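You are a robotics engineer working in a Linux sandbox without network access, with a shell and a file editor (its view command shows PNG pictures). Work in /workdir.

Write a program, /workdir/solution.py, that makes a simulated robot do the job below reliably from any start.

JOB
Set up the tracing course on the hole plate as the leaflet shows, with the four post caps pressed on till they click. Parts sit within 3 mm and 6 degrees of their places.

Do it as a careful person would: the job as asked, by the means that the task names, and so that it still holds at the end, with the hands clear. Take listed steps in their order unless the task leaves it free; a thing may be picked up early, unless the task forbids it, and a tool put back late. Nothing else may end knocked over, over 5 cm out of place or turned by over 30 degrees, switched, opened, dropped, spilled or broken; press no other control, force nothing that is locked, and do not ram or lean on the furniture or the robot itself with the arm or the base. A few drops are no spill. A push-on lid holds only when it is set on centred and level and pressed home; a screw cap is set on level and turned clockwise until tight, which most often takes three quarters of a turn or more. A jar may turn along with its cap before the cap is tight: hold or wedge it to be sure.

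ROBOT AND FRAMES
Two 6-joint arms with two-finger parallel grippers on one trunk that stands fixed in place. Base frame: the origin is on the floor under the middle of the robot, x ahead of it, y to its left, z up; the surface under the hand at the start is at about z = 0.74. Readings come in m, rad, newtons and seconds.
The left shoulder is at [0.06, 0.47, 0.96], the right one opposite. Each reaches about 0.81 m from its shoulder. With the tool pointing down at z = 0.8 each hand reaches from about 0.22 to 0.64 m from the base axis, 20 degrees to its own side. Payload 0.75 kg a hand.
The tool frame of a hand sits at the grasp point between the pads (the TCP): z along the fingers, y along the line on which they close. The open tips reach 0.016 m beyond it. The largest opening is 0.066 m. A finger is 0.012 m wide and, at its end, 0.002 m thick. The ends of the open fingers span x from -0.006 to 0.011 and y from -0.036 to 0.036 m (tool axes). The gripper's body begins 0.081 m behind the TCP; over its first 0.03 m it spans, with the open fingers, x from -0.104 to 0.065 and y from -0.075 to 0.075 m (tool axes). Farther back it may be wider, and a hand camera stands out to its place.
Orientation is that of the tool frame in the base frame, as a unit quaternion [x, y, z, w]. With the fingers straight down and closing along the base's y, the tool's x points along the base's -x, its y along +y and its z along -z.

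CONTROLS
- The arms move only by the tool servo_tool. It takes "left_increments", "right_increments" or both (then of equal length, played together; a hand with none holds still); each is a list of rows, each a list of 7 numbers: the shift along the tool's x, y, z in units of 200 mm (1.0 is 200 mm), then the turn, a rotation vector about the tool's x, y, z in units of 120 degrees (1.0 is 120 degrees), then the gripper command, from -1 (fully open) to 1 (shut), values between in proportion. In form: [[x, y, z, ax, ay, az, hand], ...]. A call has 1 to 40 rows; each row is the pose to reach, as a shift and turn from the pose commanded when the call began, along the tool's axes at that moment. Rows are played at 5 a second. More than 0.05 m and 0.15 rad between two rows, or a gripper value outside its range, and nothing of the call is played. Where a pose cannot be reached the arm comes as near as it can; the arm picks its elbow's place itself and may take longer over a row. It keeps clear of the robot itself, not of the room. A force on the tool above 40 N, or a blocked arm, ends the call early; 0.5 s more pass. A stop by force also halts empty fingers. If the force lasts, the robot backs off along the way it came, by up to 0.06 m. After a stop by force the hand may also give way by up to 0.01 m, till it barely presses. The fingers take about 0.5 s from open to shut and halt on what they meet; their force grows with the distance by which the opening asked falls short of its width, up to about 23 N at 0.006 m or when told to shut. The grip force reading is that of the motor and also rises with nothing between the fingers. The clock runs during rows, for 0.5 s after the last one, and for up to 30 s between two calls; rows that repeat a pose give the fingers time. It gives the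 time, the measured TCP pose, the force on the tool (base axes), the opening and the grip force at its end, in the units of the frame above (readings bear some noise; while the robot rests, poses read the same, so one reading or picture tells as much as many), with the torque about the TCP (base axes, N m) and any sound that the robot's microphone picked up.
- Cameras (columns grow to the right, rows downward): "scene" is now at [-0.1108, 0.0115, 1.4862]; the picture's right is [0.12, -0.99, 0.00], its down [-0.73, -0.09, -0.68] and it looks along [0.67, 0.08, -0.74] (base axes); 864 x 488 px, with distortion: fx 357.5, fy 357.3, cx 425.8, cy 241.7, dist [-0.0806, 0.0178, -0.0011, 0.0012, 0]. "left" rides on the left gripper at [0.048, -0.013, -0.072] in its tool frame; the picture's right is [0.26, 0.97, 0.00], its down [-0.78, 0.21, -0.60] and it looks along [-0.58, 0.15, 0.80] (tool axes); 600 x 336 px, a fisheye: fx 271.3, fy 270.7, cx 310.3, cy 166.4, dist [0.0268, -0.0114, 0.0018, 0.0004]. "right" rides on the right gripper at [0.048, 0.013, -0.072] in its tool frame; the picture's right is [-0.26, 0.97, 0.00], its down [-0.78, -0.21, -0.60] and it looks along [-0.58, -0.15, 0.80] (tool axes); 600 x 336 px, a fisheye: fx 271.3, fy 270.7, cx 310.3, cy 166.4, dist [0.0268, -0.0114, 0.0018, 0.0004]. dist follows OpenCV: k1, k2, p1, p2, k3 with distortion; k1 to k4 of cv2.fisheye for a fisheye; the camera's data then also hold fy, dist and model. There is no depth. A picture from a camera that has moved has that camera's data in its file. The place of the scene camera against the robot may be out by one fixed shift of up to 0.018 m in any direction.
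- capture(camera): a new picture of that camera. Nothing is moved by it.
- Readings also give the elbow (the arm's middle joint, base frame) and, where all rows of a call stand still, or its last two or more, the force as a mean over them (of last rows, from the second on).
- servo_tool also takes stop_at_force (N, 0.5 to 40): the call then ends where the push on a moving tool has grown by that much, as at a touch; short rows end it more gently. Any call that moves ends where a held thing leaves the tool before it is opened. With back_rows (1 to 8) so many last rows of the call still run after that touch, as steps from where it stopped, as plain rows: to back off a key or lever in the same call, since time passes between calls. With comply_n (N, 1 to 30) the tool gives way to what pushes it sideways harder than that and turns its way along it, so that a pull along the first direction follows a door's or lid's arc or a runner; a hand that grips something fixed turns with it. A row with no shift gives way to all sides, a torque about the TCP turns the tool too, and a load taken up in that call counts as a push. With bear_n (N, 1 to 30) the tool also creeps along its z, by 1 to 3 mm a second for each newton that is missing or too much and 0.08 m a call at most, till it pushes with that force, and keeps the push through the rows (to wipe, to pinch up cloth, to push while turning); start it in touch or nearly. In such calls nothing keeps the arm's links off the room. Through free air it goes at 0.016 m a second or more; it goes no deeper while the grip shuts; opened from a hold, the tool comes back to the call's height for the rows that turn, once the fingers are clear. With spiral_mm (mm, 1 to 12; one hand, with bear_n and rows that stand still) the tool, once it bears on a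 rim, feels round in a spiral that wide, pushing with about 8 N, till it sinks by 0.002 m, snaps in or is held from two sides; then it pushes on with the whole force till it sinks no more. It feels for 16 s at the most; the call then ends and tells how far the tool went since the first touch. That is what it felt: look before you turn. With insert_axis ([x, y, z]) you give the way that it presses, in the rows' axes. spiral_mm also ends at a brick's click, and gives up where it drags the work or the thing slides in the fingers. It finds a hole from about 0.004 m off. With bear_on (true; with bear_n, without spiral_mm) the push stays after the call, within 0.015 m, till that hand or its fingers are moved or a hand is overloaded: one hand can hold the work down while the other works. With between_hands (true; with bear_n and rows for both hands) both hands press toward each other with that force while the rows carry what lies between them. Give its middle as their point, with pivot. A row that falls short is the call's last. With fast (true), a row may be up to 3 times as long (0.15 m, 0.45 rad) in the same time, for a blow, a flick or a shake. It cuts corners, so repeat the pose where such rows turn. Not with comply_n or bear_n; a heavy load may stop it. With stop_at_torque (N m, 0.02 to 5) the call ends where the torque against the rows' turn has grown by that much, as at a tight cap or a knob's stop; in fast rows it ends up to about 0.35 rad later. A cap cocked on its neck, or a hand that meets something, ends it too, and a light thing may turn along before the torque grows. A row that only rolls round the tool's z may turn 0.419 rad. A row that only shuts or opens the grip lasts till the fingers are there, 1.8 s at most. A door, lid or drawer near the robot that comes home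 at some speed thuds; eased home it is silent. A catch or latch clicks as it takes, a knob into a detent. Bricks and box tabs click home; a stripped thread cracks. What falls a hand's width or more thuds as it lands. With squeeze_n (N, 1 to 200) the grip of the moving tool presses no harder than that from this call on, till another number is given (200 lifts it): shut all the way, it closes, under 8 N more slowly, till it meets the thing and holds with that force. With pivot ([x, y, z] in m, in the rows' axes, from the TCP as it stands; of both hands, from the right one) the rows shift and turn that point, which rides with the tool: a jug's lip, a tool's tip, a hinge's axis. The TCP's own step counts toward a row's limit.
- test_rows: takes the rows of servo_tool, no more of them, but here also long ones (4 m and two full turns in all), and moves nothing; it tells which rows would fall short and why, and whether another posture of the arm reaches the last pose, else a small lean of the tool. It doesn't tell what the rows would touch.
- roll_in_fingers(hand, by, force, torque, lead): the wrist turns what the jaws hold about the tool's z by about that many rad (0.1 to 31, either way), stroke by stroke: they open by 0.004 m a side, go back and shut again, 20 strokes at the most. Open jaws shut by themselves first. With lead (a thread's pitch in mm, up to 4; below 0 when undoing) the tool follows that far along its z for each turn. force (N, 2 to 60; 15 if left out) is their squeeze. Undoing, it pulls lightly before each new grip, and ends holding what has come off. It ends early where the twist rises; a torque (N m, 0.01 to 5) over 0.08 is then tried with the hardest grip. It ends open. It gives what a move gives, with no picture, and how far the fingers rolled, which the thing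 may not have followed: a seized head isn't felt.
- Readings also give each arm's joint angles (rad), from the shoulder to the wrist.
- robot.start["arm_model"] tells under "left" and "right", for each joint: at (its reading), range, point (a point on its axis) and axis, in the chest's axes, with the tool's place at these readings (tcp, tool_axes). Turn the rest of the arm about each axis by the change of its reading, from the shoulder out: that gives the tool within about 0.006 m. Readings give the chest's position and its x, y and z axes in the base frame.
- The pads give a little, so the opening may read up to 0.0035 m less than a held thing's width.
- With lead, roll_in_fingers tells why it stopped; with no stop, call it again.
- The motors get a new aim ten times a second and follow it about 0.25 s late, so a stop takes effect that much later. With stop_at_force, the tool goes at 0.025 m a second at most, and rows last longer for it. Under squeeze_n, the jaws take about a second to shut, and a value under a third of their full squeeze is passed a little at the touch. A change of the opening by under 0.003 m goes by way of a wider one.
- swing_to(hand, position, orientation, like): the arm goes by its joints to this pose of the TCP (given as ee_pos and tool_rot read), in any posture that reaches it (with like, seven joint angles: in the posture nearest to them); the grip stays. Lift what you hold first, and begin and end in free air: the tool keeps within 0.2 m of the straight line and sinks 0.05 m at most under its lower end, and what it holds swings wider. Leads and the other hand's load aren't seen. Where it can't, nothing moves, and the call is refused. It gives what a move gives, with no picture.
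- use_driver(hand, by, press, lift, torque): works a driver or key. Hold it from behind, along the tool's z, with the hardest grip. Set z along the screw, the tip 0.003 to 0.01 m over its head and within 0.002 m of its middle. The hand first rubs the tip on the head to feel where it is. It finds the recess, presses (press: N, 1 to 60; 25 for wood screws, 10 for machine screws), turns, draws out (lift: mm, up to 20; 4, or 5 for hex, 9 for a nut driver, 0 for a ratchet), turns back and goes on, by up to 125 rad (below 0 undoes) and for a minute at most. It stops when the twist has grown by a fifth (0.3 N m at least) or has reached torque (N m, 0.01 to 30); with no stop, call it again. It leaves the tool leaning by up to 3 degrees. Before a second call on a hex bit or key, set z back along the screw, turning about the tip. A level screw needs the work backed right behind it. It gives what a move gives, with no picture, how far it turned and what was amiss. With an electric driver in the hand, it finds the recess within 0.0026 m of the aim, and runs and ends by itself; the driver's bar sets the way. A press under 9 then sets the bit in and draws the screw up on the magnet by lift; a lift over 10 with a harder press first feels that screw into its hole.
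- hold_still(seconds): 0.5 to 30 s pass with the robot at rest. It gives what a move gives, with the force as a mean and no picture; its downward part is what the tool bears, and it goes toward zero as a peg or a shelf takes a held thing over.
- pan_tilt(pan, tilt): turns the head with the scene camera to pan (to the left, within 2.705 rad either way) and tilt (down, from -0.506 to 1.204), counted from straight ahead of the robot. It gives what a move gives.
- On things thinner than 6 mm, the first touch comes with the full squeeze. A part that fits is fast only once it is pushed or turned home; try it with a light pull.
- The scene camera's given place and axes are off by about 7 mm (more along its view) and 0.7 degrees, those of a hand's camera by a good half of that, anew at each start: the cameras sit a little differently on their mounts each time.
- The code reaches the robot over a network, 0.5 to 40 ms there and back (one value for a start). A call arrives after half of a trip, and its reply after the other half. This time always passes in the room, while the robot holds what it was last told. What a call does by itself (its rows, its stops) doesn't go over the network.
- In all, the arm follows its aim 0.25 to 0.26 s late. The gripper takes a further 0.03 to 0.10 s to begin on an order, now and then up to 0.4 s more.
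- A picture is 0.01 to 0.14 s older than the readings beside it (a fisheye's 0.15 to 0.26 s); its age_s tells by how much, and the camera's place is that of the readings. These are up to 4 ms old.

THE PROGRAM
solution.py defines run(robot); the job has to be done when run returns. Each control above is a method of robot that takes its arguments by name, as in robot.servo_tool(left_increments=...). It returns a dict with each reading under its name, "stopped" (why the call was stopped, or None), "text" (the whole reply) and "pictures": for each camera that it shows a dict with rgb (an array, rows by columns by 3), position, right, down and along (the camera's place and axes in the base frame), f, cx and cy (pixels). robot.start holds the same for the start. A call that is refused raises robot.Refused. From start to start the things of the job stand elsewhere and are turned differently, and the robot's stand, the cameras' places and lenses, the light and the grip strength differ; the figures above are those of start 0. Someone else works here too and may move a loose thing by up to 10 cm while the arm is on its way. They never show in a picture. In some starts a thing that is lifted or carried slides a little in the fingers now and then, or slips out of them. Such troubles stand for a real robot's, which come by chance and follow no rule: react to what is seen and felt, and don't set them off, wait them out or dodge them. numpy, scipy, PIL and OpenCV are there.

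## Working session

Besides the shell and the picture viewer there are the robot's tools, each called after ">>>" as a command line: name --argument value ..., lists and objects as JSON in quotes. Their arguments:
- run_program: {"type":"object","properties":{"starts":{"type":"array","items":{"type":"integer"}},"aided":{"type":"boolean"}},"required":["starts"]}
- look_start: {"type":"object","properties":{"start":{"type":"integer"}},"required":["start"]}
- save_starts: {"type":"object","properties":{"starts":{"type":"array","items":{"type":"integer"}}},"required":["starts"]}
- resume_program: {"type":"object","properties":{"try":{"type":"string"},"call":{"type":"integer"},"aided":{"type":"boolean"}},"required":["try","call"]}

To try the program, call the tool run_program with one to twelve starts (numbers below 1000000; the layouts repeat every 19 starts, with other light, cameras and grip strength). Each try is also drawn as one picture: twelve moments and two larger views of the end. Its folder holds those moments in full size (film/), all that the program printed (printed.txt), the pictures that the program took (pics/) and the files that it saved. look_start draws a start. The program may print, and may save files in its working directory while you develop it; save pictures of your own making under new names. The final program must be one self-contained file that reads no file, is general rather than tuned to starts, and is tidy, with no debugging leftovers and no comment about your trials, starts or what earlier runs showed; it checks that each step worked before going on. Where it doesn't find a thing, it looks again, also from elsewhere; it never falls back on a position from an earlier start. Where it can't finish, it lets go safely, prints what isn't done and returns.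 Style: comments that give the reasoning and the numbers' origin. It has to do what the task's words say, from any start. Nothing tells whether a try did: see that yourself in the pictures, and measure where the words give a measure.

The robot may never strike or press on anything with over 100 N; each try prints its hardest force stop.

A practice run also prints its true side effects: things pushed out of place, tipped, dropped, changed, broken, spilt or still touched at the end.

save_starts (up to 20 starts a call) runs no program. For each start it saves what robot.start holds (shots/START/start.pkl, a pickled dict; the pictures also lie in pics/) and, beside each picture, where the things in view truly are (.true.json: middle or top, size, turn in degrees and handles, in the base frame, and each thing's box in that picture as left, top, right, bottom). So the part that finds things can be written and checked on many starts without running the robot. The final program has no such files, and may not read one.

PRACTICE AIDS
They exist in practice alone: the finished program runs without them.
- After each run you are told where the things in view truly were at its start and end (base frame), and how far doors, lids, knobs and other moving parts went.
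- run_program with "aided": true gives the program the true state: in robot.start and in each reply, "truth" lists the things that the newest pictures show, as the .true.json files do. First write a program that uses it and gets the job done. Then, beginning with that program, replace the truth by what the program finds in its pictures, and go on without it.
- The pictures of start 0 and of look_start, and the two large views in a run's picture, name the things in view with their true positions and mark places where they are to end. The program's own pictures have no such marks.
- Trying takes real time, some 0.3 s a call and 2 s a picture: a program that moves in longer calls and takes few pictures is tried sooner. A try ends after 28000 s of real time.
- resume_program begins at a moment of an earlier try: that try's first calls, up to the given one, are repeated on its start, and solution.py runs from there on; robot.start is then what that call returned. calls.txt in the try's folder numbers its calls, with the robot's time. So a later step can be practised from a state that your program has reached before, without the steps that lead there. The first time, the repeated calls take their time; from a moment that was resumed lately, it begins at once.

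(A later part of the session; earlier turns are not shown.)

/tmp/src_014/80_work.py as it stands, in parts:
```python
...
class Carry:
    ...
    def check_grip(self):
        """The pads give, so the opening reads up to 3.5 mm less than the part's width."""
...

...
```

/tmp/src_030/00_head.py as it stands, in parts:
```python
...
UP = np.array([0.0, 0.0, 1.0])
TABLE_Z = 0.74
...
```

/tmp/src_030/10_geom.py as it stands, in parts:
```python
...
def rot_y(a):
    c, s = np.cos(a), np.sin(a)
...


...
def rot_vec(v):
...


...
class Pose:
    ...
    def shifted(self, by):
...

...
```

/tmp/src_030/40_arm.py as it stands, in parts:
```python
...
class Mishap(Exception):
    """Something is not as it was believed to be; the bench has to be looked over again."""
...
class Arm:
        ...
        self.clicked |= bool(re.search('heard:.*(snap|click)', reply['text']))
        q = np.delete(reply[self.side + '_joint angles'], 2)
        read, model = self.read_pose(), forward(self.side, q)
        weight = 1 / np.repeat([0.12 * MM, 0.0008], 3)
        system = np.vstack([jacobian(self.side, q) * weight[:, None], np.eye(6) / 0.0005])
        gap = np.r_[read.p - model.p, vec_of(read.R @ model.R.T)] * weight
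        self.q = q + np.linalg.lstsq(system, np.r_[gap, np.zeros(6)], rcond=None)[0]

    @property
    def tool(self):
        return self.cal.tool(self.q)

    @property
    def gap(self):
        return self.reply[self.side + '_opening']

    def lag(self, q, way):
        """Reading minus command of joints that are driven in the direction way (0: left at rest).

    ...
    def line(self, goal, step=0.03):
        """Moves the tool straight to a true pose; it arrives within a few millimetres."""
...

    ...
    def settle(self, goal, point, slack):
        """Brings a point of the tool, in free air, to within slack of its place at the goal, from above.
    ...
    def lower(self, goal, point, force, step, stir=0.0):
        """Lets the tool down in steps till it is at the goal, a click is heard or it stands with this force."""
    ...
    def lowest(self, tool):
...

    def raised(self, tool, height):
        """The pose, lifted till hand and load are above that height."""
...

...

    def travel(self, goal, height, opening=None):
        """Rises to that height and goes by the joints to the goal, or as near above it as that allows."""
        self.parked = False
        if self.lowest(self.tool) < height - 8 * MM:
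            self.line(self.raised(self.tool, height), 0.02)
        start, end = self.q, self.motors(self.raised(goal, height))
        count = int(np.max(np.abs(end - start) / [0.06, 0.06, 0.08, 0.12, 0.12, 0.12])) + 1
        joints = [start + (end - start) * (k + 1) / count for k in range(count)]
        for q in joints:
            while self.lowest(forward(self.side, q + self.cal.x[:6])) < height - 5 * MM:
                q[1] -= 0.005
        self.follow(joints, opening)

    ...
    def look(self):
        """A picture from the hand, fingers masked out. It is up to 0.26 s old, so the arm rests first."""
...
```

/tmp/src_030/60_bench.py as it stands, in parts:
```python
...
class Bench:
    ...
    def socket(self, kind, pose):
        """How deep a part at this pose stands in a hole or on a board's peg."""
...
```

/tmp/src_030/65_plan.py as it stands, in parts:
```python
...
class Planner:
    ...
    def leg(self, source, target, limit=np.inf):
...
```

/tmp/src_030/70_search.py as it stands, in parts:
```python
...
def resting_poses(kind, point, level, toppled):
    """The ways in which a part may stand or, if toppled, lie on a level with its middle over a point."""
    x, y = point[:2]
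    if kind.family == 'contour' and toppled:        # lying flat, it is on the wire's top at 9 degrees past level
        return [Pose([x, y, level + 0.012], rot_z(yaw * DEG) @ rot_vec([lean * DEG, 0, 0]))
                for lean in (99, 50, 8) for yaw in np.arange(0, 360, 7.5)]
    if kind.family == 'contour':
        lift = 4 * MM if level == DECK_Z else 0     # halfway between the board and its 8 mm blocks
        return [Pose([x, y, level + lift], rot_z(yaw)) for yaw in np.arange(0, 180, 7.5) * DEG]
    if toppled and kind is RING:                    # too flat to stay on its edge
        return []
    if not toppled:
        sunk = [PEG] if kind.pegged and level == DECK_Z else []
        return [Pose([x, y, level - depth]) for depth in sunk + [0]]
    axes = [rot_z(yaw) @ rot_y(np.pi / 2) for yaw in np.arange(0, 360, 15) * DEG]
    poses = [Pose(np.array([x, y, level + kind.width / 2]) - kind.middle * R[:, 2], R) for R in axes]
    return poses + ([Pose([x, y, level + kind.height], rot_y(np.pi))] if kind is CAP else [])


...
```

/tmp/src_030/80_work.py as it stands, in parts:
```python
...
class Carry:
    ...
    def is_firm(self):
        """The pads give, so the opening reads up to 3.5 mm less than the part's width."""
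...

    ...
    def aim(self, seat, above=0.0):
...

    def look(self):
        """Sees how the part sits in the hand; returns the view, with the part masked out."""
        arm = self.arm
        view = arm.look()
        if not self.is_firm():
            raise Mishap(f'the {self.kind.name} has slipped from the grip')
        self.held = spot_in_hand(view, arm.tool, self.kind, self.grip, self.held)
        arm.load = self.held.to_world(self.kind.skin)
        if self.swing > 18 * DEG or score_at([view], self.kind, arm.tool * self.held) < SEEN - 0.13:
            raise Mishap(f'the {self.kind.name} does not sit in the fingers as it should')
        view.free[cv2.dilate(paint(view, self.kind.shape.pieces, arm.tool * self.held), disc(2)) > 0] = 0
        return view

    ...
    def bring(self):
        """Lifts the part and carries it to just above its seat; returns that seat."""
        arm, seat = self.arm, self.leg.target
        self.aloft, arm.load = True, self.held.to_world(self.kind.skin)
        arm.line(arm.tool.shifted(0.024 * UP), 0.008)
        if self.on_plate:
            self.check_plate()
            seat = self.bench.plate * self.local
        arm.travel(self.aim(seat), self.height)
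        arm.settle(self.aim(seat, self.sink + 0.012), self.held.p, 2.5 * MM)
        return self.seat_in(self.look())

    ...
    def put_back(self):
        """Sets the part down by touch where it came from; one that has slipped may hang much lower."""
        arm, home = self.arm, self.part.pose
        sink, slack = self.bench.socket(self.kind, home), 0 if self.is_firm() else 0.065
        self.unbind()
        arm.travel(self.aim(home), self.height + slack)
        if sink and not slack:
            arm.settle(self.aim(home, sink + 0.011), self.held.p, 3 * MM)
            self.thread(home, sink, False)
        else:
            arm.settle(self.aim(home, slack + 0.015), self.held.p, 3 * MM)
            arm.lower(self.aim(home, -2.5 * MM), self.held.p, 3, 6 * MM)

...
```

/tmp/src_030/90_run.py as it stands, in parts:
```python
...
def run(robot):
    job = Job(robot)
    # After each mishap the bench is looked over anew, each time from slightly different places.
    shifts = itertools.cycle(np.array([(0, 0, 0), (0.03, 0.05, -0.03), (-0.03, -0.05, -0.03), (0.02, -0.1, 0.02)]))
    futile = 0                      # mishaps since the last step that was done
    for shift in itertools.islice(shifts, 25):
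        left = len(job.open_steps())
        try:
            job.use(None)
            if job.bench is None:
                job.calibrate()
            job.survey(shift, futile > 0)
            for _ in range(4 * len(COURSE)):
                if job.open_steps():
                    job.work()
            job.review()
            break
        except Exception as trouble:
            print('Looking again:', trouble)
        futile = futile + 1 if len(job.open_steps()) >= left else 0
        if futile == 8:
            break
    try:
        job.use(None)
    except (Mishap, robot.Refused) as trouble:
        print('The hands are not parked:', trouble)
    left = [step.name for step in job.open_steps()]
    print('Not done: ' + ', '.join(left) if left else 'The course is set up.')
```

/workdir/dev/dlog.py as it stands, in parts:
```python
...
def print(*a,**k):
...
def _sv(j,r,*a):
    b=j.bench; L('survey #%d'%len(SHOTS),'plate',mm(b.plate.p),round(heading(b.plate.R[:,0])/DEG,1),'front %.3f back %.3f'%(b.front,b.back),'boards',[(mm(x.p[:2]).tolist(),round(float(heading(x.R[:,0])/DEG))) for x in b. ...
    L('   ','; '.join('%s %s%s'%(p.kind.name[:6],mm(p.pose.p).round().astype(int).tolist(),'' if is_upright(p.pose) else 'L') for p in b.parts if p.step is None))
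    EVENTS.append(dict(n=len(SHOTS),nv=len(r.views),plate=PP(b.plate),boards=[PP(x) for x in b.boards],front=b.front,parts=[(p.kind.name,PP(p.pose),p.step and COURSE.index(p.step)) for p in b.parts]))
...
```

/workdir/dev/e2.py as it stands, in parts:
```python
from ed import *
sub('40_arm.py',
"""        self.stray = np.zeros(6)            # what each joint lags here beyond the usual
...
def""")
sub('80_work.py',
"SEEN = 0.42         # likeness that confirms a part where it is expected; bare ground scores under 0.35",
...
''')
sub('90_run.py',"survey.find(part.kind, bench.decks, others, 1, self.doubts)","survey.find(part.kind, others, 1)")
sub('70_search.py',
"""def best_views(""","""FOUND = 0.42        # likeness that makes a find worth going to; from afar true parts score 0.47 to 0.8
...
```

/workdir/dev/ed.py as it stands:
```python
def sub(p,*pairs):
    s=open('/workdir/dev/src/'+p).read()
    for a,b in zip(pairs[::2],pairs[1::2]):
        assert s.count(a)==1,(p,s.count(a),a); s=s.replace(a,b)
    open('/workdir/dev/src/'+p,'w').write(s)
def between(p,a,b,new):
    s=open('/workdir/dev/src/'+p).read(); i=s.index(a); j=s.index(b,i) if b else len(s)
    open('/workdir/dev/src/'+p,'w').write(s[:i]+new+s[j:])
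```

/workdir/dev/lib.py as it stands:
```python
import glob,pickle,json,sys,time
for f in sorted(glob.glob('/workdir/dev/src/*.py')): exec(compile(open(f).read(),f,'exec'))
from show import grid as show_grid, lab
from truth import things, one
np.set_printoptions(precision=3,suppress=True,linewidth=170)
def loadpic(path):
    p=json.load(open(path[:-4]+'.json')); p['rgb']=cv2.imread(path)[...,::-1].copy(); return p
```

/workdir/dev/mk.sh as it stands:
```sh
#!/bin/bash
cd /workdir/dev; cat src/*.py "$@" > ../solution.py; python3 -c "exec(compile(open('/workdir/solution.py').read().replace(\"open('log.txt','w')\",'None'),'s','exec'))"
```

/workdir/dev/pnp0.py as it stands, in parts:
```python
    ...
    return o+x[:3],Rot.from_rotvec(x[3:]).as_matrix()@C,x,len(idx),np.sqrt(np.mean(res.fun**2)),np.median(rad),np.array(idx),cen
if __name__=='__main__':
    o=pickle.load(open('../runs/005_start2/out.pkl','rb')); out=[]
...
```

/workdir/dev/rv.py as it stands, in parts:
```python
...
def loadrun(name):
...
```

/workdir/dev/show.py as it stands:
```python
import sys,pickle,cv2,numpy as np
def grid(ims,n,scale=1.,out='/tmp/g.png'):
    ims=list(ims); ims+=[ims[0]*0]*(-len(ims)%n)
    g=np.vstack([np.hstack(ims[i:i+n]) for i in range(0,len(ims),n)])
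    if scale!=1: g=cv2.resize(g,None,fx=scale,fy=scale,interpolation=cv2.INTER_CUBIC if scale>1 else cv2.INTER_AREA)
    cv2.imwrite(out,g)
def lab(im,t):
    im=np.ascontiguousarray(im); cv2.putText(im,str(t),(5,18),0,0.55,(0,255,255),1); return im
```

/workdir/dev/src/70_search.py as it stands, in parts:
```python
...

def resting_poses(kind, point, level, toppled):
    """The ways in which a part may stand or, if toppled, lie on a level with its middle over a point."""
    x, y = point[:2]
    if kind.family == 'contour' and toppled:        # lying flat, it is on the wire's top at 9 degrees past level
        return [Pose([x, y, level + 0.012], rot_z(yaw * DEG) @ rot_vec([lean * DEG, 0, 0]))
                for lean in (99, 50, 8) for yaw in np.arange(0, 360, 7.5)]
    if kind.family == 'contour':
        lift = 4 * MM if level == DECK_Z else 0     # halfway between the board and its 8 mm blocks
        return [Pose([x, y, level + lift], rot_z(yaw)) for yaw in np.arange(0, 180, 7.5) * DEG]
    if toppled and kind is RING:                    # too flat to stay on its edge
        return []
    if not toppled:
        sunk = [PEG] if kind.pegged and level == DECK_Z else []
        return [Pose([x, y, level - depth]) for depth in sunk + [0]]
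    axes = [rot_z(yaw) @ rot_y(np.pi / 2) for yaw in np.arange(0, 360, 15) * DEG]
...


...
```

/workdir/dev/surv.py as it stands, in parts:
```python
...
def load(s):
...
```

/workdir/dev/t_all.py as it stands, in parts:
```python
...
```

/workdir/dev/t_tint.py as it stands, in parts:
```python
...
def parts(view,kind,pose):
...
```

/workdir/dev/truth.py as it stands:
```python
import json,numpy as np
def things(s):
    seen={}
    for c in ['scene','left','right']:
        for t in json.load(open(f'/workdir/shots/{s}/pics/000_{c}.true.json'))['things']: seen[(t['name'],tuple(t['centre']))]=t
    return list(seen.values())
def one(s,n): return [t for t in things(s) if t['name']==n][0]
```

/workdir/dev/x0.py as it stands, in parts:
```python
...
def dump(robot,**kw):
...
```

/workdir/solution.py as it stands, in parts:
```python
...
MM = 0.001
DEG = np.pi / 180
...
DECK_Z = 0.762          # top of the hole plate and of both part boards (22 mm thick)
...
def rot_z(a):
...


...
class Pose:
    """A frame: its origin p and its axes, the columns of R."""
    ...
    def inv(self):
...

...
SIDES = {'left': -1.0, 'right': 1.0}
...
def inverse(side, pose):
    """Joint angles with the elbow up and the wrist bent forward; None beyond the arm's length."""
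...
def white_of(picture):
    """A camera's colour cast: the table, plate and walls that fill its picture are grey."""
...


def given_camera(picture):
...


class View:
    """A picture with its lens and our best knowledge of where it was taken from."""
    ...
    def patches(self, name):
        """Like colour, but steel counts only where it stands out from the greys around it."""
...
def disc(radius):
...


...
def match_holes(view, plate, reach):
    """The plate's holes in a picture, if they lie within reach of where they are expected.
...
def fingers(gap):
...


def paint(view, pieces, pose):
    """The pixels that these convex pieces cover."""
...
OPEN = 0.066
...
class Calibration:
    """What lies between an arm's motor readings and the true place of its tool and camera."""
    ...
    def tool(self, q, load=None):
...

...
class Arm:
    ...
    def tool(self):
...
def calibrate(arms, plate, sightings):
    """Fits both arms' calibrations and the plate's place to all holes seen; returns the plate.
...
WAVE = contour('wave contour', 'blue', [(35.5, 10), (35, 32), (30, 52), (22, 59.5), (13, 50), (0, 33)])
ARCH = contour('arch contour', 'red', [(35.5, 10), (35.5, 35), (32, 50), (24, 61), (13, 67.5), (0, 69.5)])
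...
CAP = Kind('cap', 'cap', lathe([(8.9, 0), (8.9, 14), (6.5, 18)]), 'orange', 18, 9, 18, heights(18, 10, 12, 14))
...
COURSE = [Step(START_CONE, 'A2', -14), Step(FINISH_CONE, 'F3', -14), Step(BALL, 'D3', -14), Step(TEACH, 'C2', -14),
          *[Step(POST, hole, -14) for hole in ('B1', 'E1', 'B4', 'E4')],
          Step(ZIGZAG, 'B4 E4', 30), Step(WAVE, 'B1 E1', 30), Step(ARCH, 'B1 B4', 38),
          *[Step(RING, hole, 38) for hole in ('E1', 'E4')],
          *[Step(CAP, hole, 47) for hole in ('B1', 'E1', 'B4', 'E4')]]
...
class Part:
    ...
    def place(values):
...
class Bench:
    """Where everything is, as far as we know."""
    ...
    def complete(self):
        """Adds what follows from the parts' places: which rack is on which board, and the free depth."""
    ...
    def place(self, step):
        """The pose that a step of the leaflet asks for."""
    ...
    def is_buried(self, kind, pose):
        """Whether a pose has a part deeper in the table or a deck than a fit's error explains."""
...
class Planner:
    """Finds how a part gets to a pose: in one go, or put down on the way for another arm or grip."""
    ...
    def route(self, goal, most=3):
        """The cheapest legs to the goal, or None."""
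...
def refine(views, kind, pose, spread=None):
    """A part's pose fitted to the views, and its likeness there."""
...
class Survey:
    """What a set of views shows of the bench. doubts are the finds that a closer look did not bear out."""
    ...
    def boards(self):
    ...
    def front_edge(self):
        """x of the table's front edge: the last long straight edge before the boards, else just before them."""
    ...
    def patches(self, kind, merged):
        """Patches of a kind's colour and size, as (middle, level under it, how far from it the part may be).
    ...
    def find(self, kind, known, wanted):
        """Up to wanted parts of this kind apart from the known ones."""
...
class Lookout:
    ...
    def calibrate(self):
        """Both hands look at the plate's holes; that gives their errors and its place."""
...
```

View /tmp/g.png

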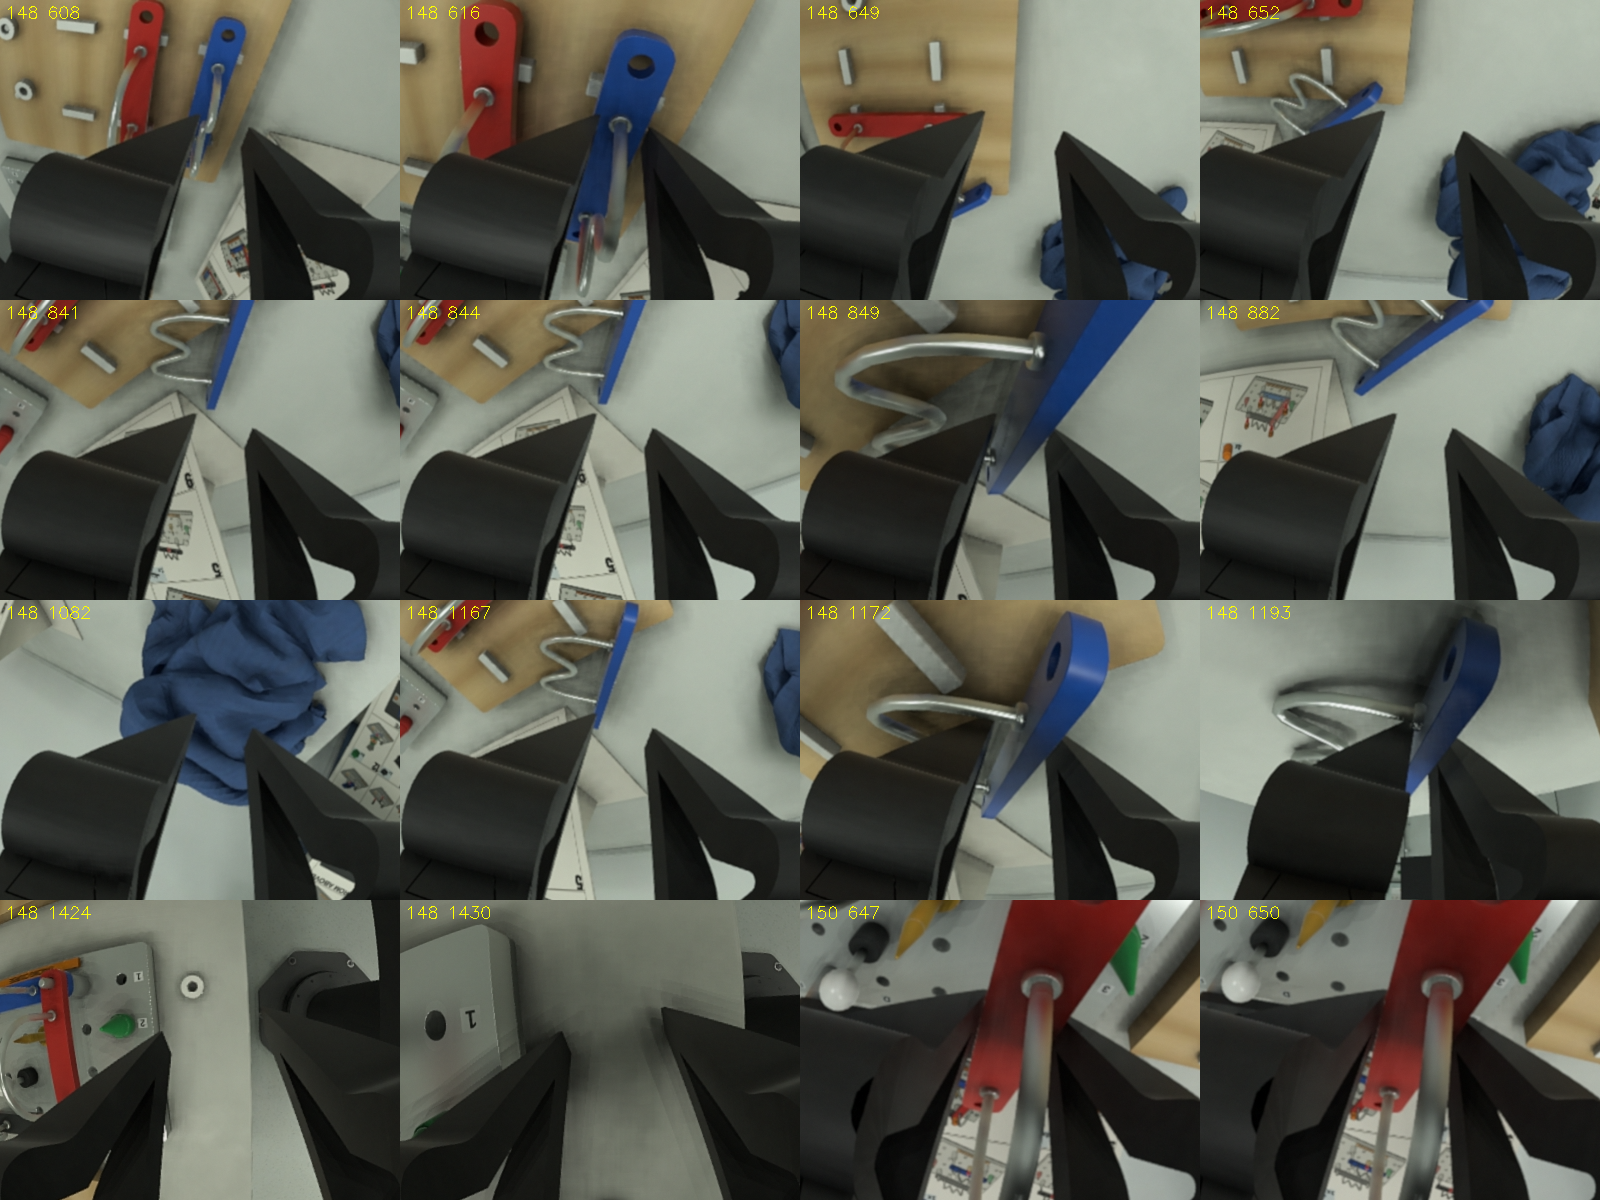

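```bash
cd /workdir; awk '$1>=556 && $1<=594 {printf "%s %s %s; ",$1,$2,$4}' runs/031_start148/calls.txt; echo; cmp solution.py runs/031_start148/solution.py && cmp solution.py runs/030_start132/solution.py && echo "solution.py is the file both batches ran"; grep -c "open(" solution.py; awk 'length>120' solution.py | wc -l
```

```text
556 654.1 servo_tool; 557 655.3 servo_tool; 558 656.6 servo_tool; 559 657.6 hold_still; 560 657.6 capture; 561 671.1 servo_tool; 562 672.1 hold_still; 563 672.1 capture; 564 673.1 servo_tool; 565 675.4 servo_tool; 566 676.3 servo_tool; 567 677.0 servo_tool; 568 677.7 servo_tool; 569 678.4 servo_tool; 570 679.4 hold_still; 571 679.4 capture; 572 680.5 servo_tool; 573 681.8 servo_tool; 574 683.4 servo_tool; 575 686.5 servo_tool; 576 689.4 servo_tool; 577 690.1 servo_tool; 578 690.8 servo_tool; 579 691.9 servo_tool; 580 692.6 servo_tool; 581 694.3 servo_tool; 582 697.8 servo_tool; 583 700.3 servo_tool; 584 701.0 servo_tool; 585 701.7 servo_tool; 586 702.4 servo_tool; 587 703.6 servo_tool; 588 704.3 servo_tool; 589 705.2 servo_tool; 590 706.1 servo_tool; 591 706.9 servo_tool; 592 708.2 servo_tool; 593 713.2 servo_tool; 594 714.0 swing_to; 
solution.py is the file both batches ran
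0
0
```

```bash
cd /workdir/dev; cp ../solution.py /tmp/solution_031.py; cat > t_148.py <<'EOF'
from lib import *
R='/workdir/runs/031_start148/pics/'
files=sorted(glob.glob(R+'*.png'),key=lambda f:int(f.split('/')[-1].split('_')[0]))
num=lambda f:int(f.split('/')[-1].split('_')[0]); sd=lambda f:f.split('_')[-1][:-4]
hand=[f for f in files if sd(f)!='scene' and num(f)>0]
class A: pass
arms={s:A() for s in SIDES}
for s in arms: arms[s].cal=Calibration(s); arms[s].white=white_of(loadpic([f for f in hand if sd(f)==s][0]))
def shot(f,gap):
    pic=loadpic(f); s=sd(f); q=inverse(s,given_camera(pic)*Calibration(s).mount.inv()); a=arms[s]; tool=a.cal.tool(q)
    v=View(pic,tool*a.cal.mount,a.white); v.free[cv2.dilate(paint(v,fingers(gap),tool),disc(4))>0]=0; return v,q
import os
if not os.path.exists('/tmp/c148.pkl'):
    plate=Pose([.491,0,DECK_Z],rot_z(1*DEG)); S=[]
    for s in SIDES:
        shots=[(match_holes(v,plate,.08),v,q) for v,q in (shot(f,OPEN) for f in hand[:16] if sd(f)==s)]; count=0
        for m,v,q in sorted(shots,key=lambda x:-len(x[0][0]) if x[0] else 0):
            v.pose=arms[s].cal.tool(q)*arms[s].cal.mount; m=match_holes(v,plate,.025) if count else m
            if m and (count==0 or np.linalg.norm(m[2].p-v.pose.p)<.025): S.append((s,q,plate.inv()*m[2])); plate=calibrate(arms,plate,S); count+=1
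        print(s,count)
    pickle.dump(((plate.p,plate.R),{s:arms[s].cal.x for s in arms}),open('/tmp/c148.pkl','wb'))
p,x=pickle.load(open('/tmp/c148.pkl','rb')); plate=Pose(*p)
for s in arms: arms[s].cal=Calibration(s,x[s])
SW=[(643,691),(697,763),(769,835),(858,927),(932,1002),(1007,1076),(1090,1162)]
def setup(k):
    lo,hi=SW[k]; views=[shot(f,.036 if sd(f)=='left' else .032)[0] for f in hand if lo<=num(f)<=hi]
    b=Bench(plate); sv=Survey(views,b,[]); b.boards=sv.boards(); b.front=sv.front_edge()
    for st in COURSE[:9]: P=Part(st.kind,b.place(st)); P.step=st; b.parts.append(P)
    b.parts+=[Part(ARCH,Pose([.565,.243,.770],rot_z(88*DEG))),Part(CAP,Pose([.398,-.197,.762]))]
    return views,b,sv
if __name__=='__main__':
    print(plate.p)
    for k in map(int,sys.argv[1:]):
        views,b,sv=setup(k); print(k,'patches',[((m/MM).round().tolist(),round(r/MM)) for m,l,r in sv.patches(WAVE,False)])
        F=sv.find(WAVE,b.parts,1)
        for P in F:
            b.parts.append(P); b.complete(); legs=Planner(b,{s:a.cal for s,a in arms.items()},P).route(b.place(COURSE[9]))
            print('   ',(P.pose.p/MM).round(),'x',P.pose.R[:,0].round(2),'z',P.pose.R[:,2].round(2),'score %.2f'%refine(views,WAVE,P.pose)[1],'buried',b.is_buried(WAVE,P.pose),'back %.3f'%b.back,'legs',legs and [round(l.cost,1) for l in legs],flush=True)
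        del views,sv
EOF
export OMP_NUM_THREADS=1; python3 t_148.py && { (timeout 500 python3 t_148.py 0 1 2 > /tmp/a.txt 2>&1 &); timeout 520 python3 t_148.py 3 4 5 6 > /tmp/b.txt 2>&1; cat /tmp/a.txt /tmp/b.txt; }
```

```text
left 8
right 8
[0.494 0.    0.762]
[0.494 0.    0.762]
0 patches [([715.0, 502.0, 745.0], 49), ([724.0, 278.0, 745.0], 32), ([679.0, 280.0, 771.0], 19)]
    [661. 262. 781.] x [-0.39  0.92  0.03] z [ 0.85  0.37 -0.37] score 0.42 buried False back 0.685 legs None
1 patches [([687.0, 293.0, 771.0], 9)]
    [670. 293. 775.] x [-0.82  0.57 -0.07] z [ 0.58  0.8  -0.16] score 0.41 buried False back 0.692 legs [np.float64(5.3), np.float64(12.6), np.float64(4.9)]
2 patches [([688.0, 306.0, 745.0], 30), ([724.0, 505.0, 745.0], 45), ([728.0, 263.0, 745.0], 50), ([676.0, 278.0, 771.0], 15)]
    [689. 281. 761.] x [ 0.66 -0.73 -0.19] z [-0.73 -0.68  0.04] score 0.67 buried False back 0.706 legs [np.float64(6.7), np.float64(12.5), np.float64(4.9)]
[0.494 0.    0.762]
3 patches [([721.0, 502.0, 745.0], 43), ([678.0, 282.0, 771.0], 20)]
4 patches [([720.0, 502.0, 745.0], 42), ([727.0, 276.0, 745.0], 35), ([743.0, 447.0, 745.0], 41), ([679.0, 282.0, 771.0], 20)]
    [685. 280. 767.] x [ 0.67 -0.7  -0.23] z [-0.72 -0.69  0.02] score 0.52 buried False back 0.702 legs [np.float64(6.7), np.float64(12.5), np.float64(4.9)]
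5 patches [([672.0, 313.0, 745.0], 46), ([724.0, 504.0, 745.0], 45), ([676.0, 282.0, 771.0], 18)]
    [685. 280. 767.] x [ 0.67 -0.7  -0.23] z [-0.72 -0.69  0.01] score 0.55 buried False back 0.702 legs [np.float64(6.7), np.float64(12.5), np.float64(5.1)]
6 patches [([703.0, 294.0, 745.0], 11), ([726.0, 502.0, 745.0], 48), ([743.0, 463.0, 745.0], 54), ([678.0, 280.0, 771.0], 16)]
    [687. 281. 763.] x [ 0.66 -0.73 -0.19] z [-0.73 -0.68  0.03] score 0.63 buried False back 0.704 legs [np.float64(6.6), np.float64(12.5), np.float64(5.0)]
```

```bash
cd /workdir/dev; cat > e_031.py <<'EOF'
from ed import *
sub('70_search.py','''    if kind.family == 'contour' and toppled:        # lying flat, it is on the wire's top at 9 degrees past level
        return [Pose([x, y, level + 0.012], rot_z(yaw * DEG) @ rot_vec([lean * DEG, 0, 0]))
                for lean in (99, 50, 8) for yaw in np.arange(0, 360, 7.5)]
''','''    if kind.family == 'contour' and toppled:
        # Lying flat, it is on the wire's top at 9 degrees past level. Half off a deck, it slopes by 10 degrees.
        ways = [(lean, 0, level) for lean in (99, 50, 8)]
        ways += [(90, slope, (TABLE_Z + DECK_Z) / 2) for slope in (-10, 10) if level == DECK_Z]
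        return [Pose([x, y, z + 0.012], rot_z(yaw * DEG) @ rot_y(slope * DEG) @ rot_vec([lean * DEG, 0, 0]))
                for lean, slope, z in ways for yaw in np.arange(0, 360, 7.5)]
''')
EOF
python3 e_031.py; export OMP_NUM_THREADS=1; (timeout 500 python3 t_148.py 0 1 2 > /tmp/a.txt 2>&1 &); timeout 520 python3 t_148.py 3 4 5 6 > /tmp/b.txt 2>&1; cat /tmp/a.txt /tmp/b.txt | grep -v "^\[0"| cut -c1-200; head -20 t_fall.py; head -24 t_rec.py
```

```text
0 patches [([715.0, 502.0, 745.0], 49), ([724.0, 278.0, 745.0], 32), ([679.0, 280.0, 771.0], 19)]
    [687. 282. 764.] x [ 0.68 -0.7  -0.22] z [-0.71 -0.7   0.07] score 0.49 buried False back 0.705 legs [np.float64(6.7), np.float64(12.5), np.float64(4.9)]
1 patches [([687.0, 293.0, 771.0], 9)]
    [684. 280. 765.] x [-0.61  0.78  0.18] z [ 0.68  0.62 -0.4 ] score 0.62 buried False back 0.707 legs None
2 patches [([688.0, 306.0, 745.0], 30), ([724.0, 505.0, 745.0], 45), ([728.0, 263.0, 745.0], 50), ([676.0, 278.0, 771.0], 15)]
    [687. 280. 764.] x [ 0.67 -0.7  -0.23] z [-0.72 -0.69 -0.  ] score 0.67 buried False back 0.704 legs [np.float64(6.7), np.float64(12.5), np.float64(4.9)]
3 patches [([721.0, 502.0, 745.0], 43), ([678.0, 282.0, 771.0], 20)]
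    [685. 280. 767.] x [ 0.67 -0.7  -0.24] z [-0.72 -0.7   0.02] score 0.54 buried False back 0.702 legs [np.float64(6.7), np.float64(12.5), np.float64(5.1)]
4 patches [([720.0, 502.0, 745.0], 42), ([727.0, 276.0, 745.0], 35), ([743.0, 447.0, 745.0], 41), ([679.0, 282.0, 771.0], 20)]
    [685. 280. 767.] x [ 0.67 -0.7  -0.23] z [-0.72 -0.69  0.02] score 0.52 buried False back 0.702 legs [np.float64(6.7), np.float64(12.5), np.float64(4.9)]
5 patches [([672.0, 313.0, 745.0], 46), ([724.0, 504.0, 745.0], 45), ([676.0, 282.0, 771.0], 18)]
    [685. 280. 767.] x [ 0.67 -0.7  -0.24] z [-0.72 -0.7   0.  ] score 0.60 buried False back 0.702 legs [np.float64(6.7), np.float64(12.5), np.float64(5.1)]
6 patches [([703.0, 294.0, 745.0], 11), ([726.0, 502.0, 745.0], 48), ([743.0, 463.0, 745.0], 54), ([678.0, 280.0, 771.0], 16)]
    [685. 280. 766.] x [ 0.67 -0.7  -0.23] z [-0.72 -0.69 -0.  ] score 0.61 buried False back 0.702 legs [np.float64(6.7), np.float64(12.5), np.float64(5.0)]
from t_rec import *
import rv
G=refine.__globals__; _r=refine
def rf(views,kind,pose,spread=None):
    r=_r(views,kind,pose,spread); LOG.append(r); return r
G['refine']=rf
for name in sys.argv[1:]:
    d,views,b,sv,kind=setup(*name.split(':')); t0=time.time(); LOG=[]
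    F=sv.find(kind,b.parts,1)
    print(name,'%.0fs'%(time.time()-t0),[((p.middle/MM).round(),p.pose.R[2].round(2)) for p in F])
    for P,s in sorted(LOG,key=lambda e:-e[1])[:5]:
        skin=P.to_world(kind.skin); print('     %.2f'%s,(P.p/MM).round(),P.R[2].round(2),'depth %.0f'%(np.max(b.ground(skin,-6*MM)-skin[:,2])/MM),flush=True)
from rv import *
def setup(name,ev,kn):
    d=loadrun(name); e=d['events'][int(ev)]
    views=[mkview(s) for s in d['shots'][e['n']-e.get('nv',16):e['n']]]
    b=Bench(Pose(*e['plate'])); sv=Survey(views,b,[]); b.boards=sv.boards(); b.front=sv.front_edge()
    kind=[k for k in KINDS.values() if k.name.startswith(kn)][0]
    for p in e['parts']:
        if p[2] is not None or p[0]!=kind.name:
            P=Part(KINDS[p[0]],Pose(*p[1])); P.step=None if p[2] is None else COURSE[p[2]]; b.parts.append(P)
    return d,views,b,sv,kind
def show(legs):
    return None if not legs else ' | '.join('%s t%.0f u%.0f pad%s c%.1f to%s%s'%(l.side[0],l.grip.tilt/DEG,heading(np.cross(l.grip.pose.R[:,1],UP))/DEG,(l.grip.pad/MM)[[0,2]].round(),l.cost-LEG_COST,(l.target.p/MM).round(),'' if is_upright(l.target) else 'L') for l in legs)
if __name__=='__main__':
  for name in sys.argv[1:]:
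    d,views,b,sv,kind=setup(*name.split(':')); t0=time.time()
    print(name,'patches',[((m/MM).round(),l,round(r,3)) for m,l,r in sv.patches(kind,False)])
    F=sv.find(kind,b.parts,1); b.parts+=F; b.complete()
    print('  %.0fs'%(time.time()-t0),[((p.middle/MM).round(),p.pose.R[2].round(2),round(refine(views,kind,p.pose)[1],2)) for p in F],flush=True)
    if F:
        t0=time.time(); step=[s for s in COURSE if s.kind is kind and s not in [p.step for p in b.parts]][0]
        print('  ',show(Planner(b,{s:Calibration(s,x) for s,x in d['cal'].items()},F[0]).route(b.place(step))),'%.0fs'%(time.time()-t0))
```

```bash
cd /workdir/dev; cat > e_031b.py <<'EOF'
from ed import *
sub('40_arm.py','''    def travel(self, goal, height, opening=None):
        """Rises to that height and goes by the joints to the goal, or as near above it as that allows."""
        self.parked = False
        if self.lowest(self.tool) < height - 8 * MM:
            self.line(self.raised(self.tool, height), 0.02)
''','''    def rise(self, height):
        if self.lowest(self.tool) < height - 8 * MM:
            self.line(self.raised(self.tool, height), 0.02)

    def travel(self, goal, height, opening=None):
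        """Rises to that height and goes by the joints to the goal, or as near above it as that allows."""
        self.parked = False
        self.rise(height)
''')
sub('80_work.py','''    @property
    def swing(self):
''','''    def check_grip(self):
        """A part that has slid in the fingers hangs lower than we reckon, and would strike what is under it."""
        if not self.is_firm():
            raise Mishap(f'the {self.kind.name} has slipped from the grip')

    @property
    def swing(self):
''','''        view = arm.look()
        if not self.is_firm():
            raise Mishap(f'the {self.kind.name} has slipped from the grip')
''','''        view = arm.look()
        self.check_grip()
''','''        arm.line(arm.tool.shifted(0.024 * UP), 0.008)
''','''        arm.line(arm.tool.shifted(0.024 * UP), 0.008)
        arm.rise(self.height)
        self.check_grip()
''','''        arm.travel(self.aim(seat), self.height)
        arm.settle(self.aim(seat, self.sink + 0.012)''','''        arm.travel(self.aim(seat), self.height)
        self.check_grip()
        arm.settle(self.aim(seat, self.sink + 0.012)''',
'''        """Sets the part down by touch where it came from; one that has slipped may hang much lower."""
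        arm, home = self.arm, self.part.pose
        sink, slack = self.bench.socket(self.kind, home), 0 if self.is_firm() else 0.065
''','''        """Sets the part down by touch where it came from.

        One that has slipped may hang much lower; if its place on the bare table is nearer, it goes there.
        """
        arm, home, slack = self.arm, self.part.pose, 0 if self.is_firm() else 0.065
        if slack and not self.on_plate:
            self.part.pose = home = min(home, self.leg.target, key=lambda pose: np.linalg.norm(pose.p - arm.tool.p))
        sink = self.bench.socket(self.kind, home)
''')
sub('90_run.py','if futile == 8:','if futile == 10:')
EOF
python3 e_031b.py; awk 'length>120' src/*.py
cat > t_reg.py <<'EOF'
from t_rec import *
import gc
G=refine.__globals__; new=resting_poses
old=lambda kind,point,level,toppled:new(kind,point,level,toppled)[:144]
for f in sys.argv[1:]:
    run=f.split('/')[-2]
    try: d=loadrun(run)
    except IndexError: continue
    todo=[(i,p[0]) for i,e in enumerate(d['events']) if i for p in e['parts'] if 'contour' in p[0] and p[2] is None and not any(o[0]==p[0] and np.linalg.norm(o[1][0]-p[1][0])<0.01 for o in d['events'][0]['parts'])][:1]
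    for i,k in todo:
        d,views,b,sv,kind=setup(run,i,k); out=[]
        for fn in (old,new):
            G['resting_poses']=fn; t0=time.time(); F=sv.find(kind,b.parts,1); out.append('%s %.0fs'%([((p.pose.p/MM).round().astype(int).tolist(),p.pose.R[:,2].round(1).tolist()) for p in F],time.time()-t0))
        print(run,i,k[:5],' | '.join(out),flush=True); del views,sv; gc.collect()
EOF
export OMP_NUM_THREADS=1; L=($(grep -l "MISHAP.*\(contour\|left the tool\)" ../runs/02[2-9]*/log.txt)); n=${#L[@]}; echo $n; (timeout 560 python3 t_reg.py ${L[@]:0:n/2} > /tmp/a.txt 2>&1 &); timeout 560 python3 t_reg.py ${L[@]:n/2} > /tmp/b.txt 2>&1; while pgrep -f t_reg.py >/dev/null && [ $SECONDS -lt 565 ]; do sleep 3; done; cat /tmp/a.txt /tmp/b.txt
```

```text
18
022_start43 1 zigza [([313, -2, 739], [-0.0, 0.0, 1.0])] 6s | [([313, -2, 739], [-0.0, 0.0, 1.0])] 5s
025_start93 1 zigza [([340, -84, 740], [-0.0, -0.0, 1.0])] 3s | [([340, -84, 740], [-0.0, -0.0, 1.0])] 2s
026_start102 3 wave  [([636, 216, 769], [0.0, 0.0, 1.0])] 3s | [([636, 216, 769], [0.0, 0.0, 1.0])] 3s
027_start115 1 zigza [([428, 44, 734], [0.0, 0.0, 1.0])] 60s | [([428, 44, 734], [0.0, 0.0, 1.0])] 69s
027_start130 1 zigza [([335, 43, 738], [-0.0, 0.0, 1.0])] 5s | [([335, 43, 738], [-0.0, 0.0, 1.0])] 5s
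029_start129 1 wave  [([339, -50, 741], [0.0, -0.0, 1.0])] 2s | [([339, -50, 741], [0.0, -0.0, 1.0])] 2s
```

```bash
cd /workdir/dev; export OMP_NUM_THREADS=1; (timeout 420 python3 t_all.py 026_start95 026_start106 029_start119 > /tmp/a.txt 2>&1 &); for s in 3 5; do timeout 200 python3 mock.py $s 0.3 2>&1 | tail -4 | cut -c1-160; done; while pgrep -f "python3 t_all" >/dev/null && [ $SECONDS -lt 425 ]; do sleep 3; done; cat /tmp/a.txt; diff -r /tmp/src_030 src | grep -c '^[<>]'; cp -r src /tmp/src_032; ./mk.sh; grep -c "open(" ../solution.py
```

```text
The course is set up.
calls 629 t 709.2000000000003
The course is set up.
calls 695 t 813.4000000000015
026_start95 24s ['wave contour [598. 256. 767.] [0.01 0.   1.  ]']
026_start106 23s ['arch contour [534. 283. 768.] [-0.  0.  1.]']
40
0
```

```bash
cd /workdir; ls; wc solution.py; python3 -c "import ast;ast.parse(open('solution.py').read());print('ok')"; diff <(cat /tmp/solution_031.py) solution.py | head -200; ls runs | tail -12
```

```text
dev
pics
runs
shots
solution.py
start0
  2382  16051 122021 solution.py
ok
826a827,830
>     def rise(self, height):
>         if self.lowest(self.tool) < height - 8 * MM:
>             self.line(self.raised(self.tool, height), 0.02)
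> 
830,831c834
<         if self.lowest(self.tool) < height - 8 * MM:
<             self.line(self.raised(self.tool, height), 0.02)
---
>         self.rise(height)
1562,1564c1565,1570
<     if kind.family == 'contour' and toppled:        # lying flat, it is on the wire's top at 9 degrees past level
<         return [Pose([x, y, level + 0.012], rot_z(yaw * DEG) @ rot_vec([lean * DEG, 0, 0]))
<                 for lean in (99, 50, 8) for yaw in np.arange(0, 360, 7.5)]
---
>     if kind.family == 'contour' and toppled:
>         # Lying flat, it is on the wire's top at 9 degrees past level. Half off a deck, it slopes by 10 degrees.
>         ways = [(lean, 0, level) for lean in (99, 50, 8)]
>         ways += [(90, slope, (TABLE_Z + DECK_Z) / 2) for slope in (-10, 10) if level == DECK_Z]
>         return [Pose([x, y, z + 0.012], rot_z(yaw * DEG) @ rot_y(slope * DEG) @ rot_vec([lean * DEG, 0, 0]))
>                 for lean, slope, z in ways for yaw in np.arange(0, 360, 7.5)]
1999a2006,2010
>     def check_grip(self):
>         """A part that has slid in the fingers hangs lower than we reckon, and would strike what is under it."""
>         if not self.is_firm():
>             raise Mishap(f'the {self.kind.name} has slipped from the grip')
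> 
2012,2013c2023
<         if not self.is_firm():
<             raise Mishap(f'the {self.kind.name} has slipped from the grip')
---
>         self.check_grip()
2083a2094,2095
>         arm.rise(self.height)
>         self.check_grip()
2087a2100
>         self.check_grip()
2255,2257c2268,2275
<         """Sets the part down by touch where it came from; one that has slipped may hang much lower."""
<         arm, home = self.arm, self.part.pose
<         sink, slack = self.bench.socket(self.kind, home), 0 if self.is_firm() else 0.065
---
>         """Sets the part down by touch where it came from.
> 
>         One that has slipped may hang much lower; if its place on the bare table is nearer, it goes there.
>         """
>         arm, home, slack = self.arm, self.part.pose, 0 if self.is_firm() else 0.065
>         if slack and not self.on_plate:
>             self.part.pose = home = min(home, self.leg.target, key=lambda pose: np.linalg.norm(pose.p - arm.tool.p))
>         sink = self.bench.socket(self.kind, home)
2357c2375
<         if futile == 8:
---
>         if futile == 10:
030_start140
030_start141
031_start142
031_start143
031_start144
031_start145
031_start146
031_start147
031_start148
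031_start150
031_start163
031_start168
```

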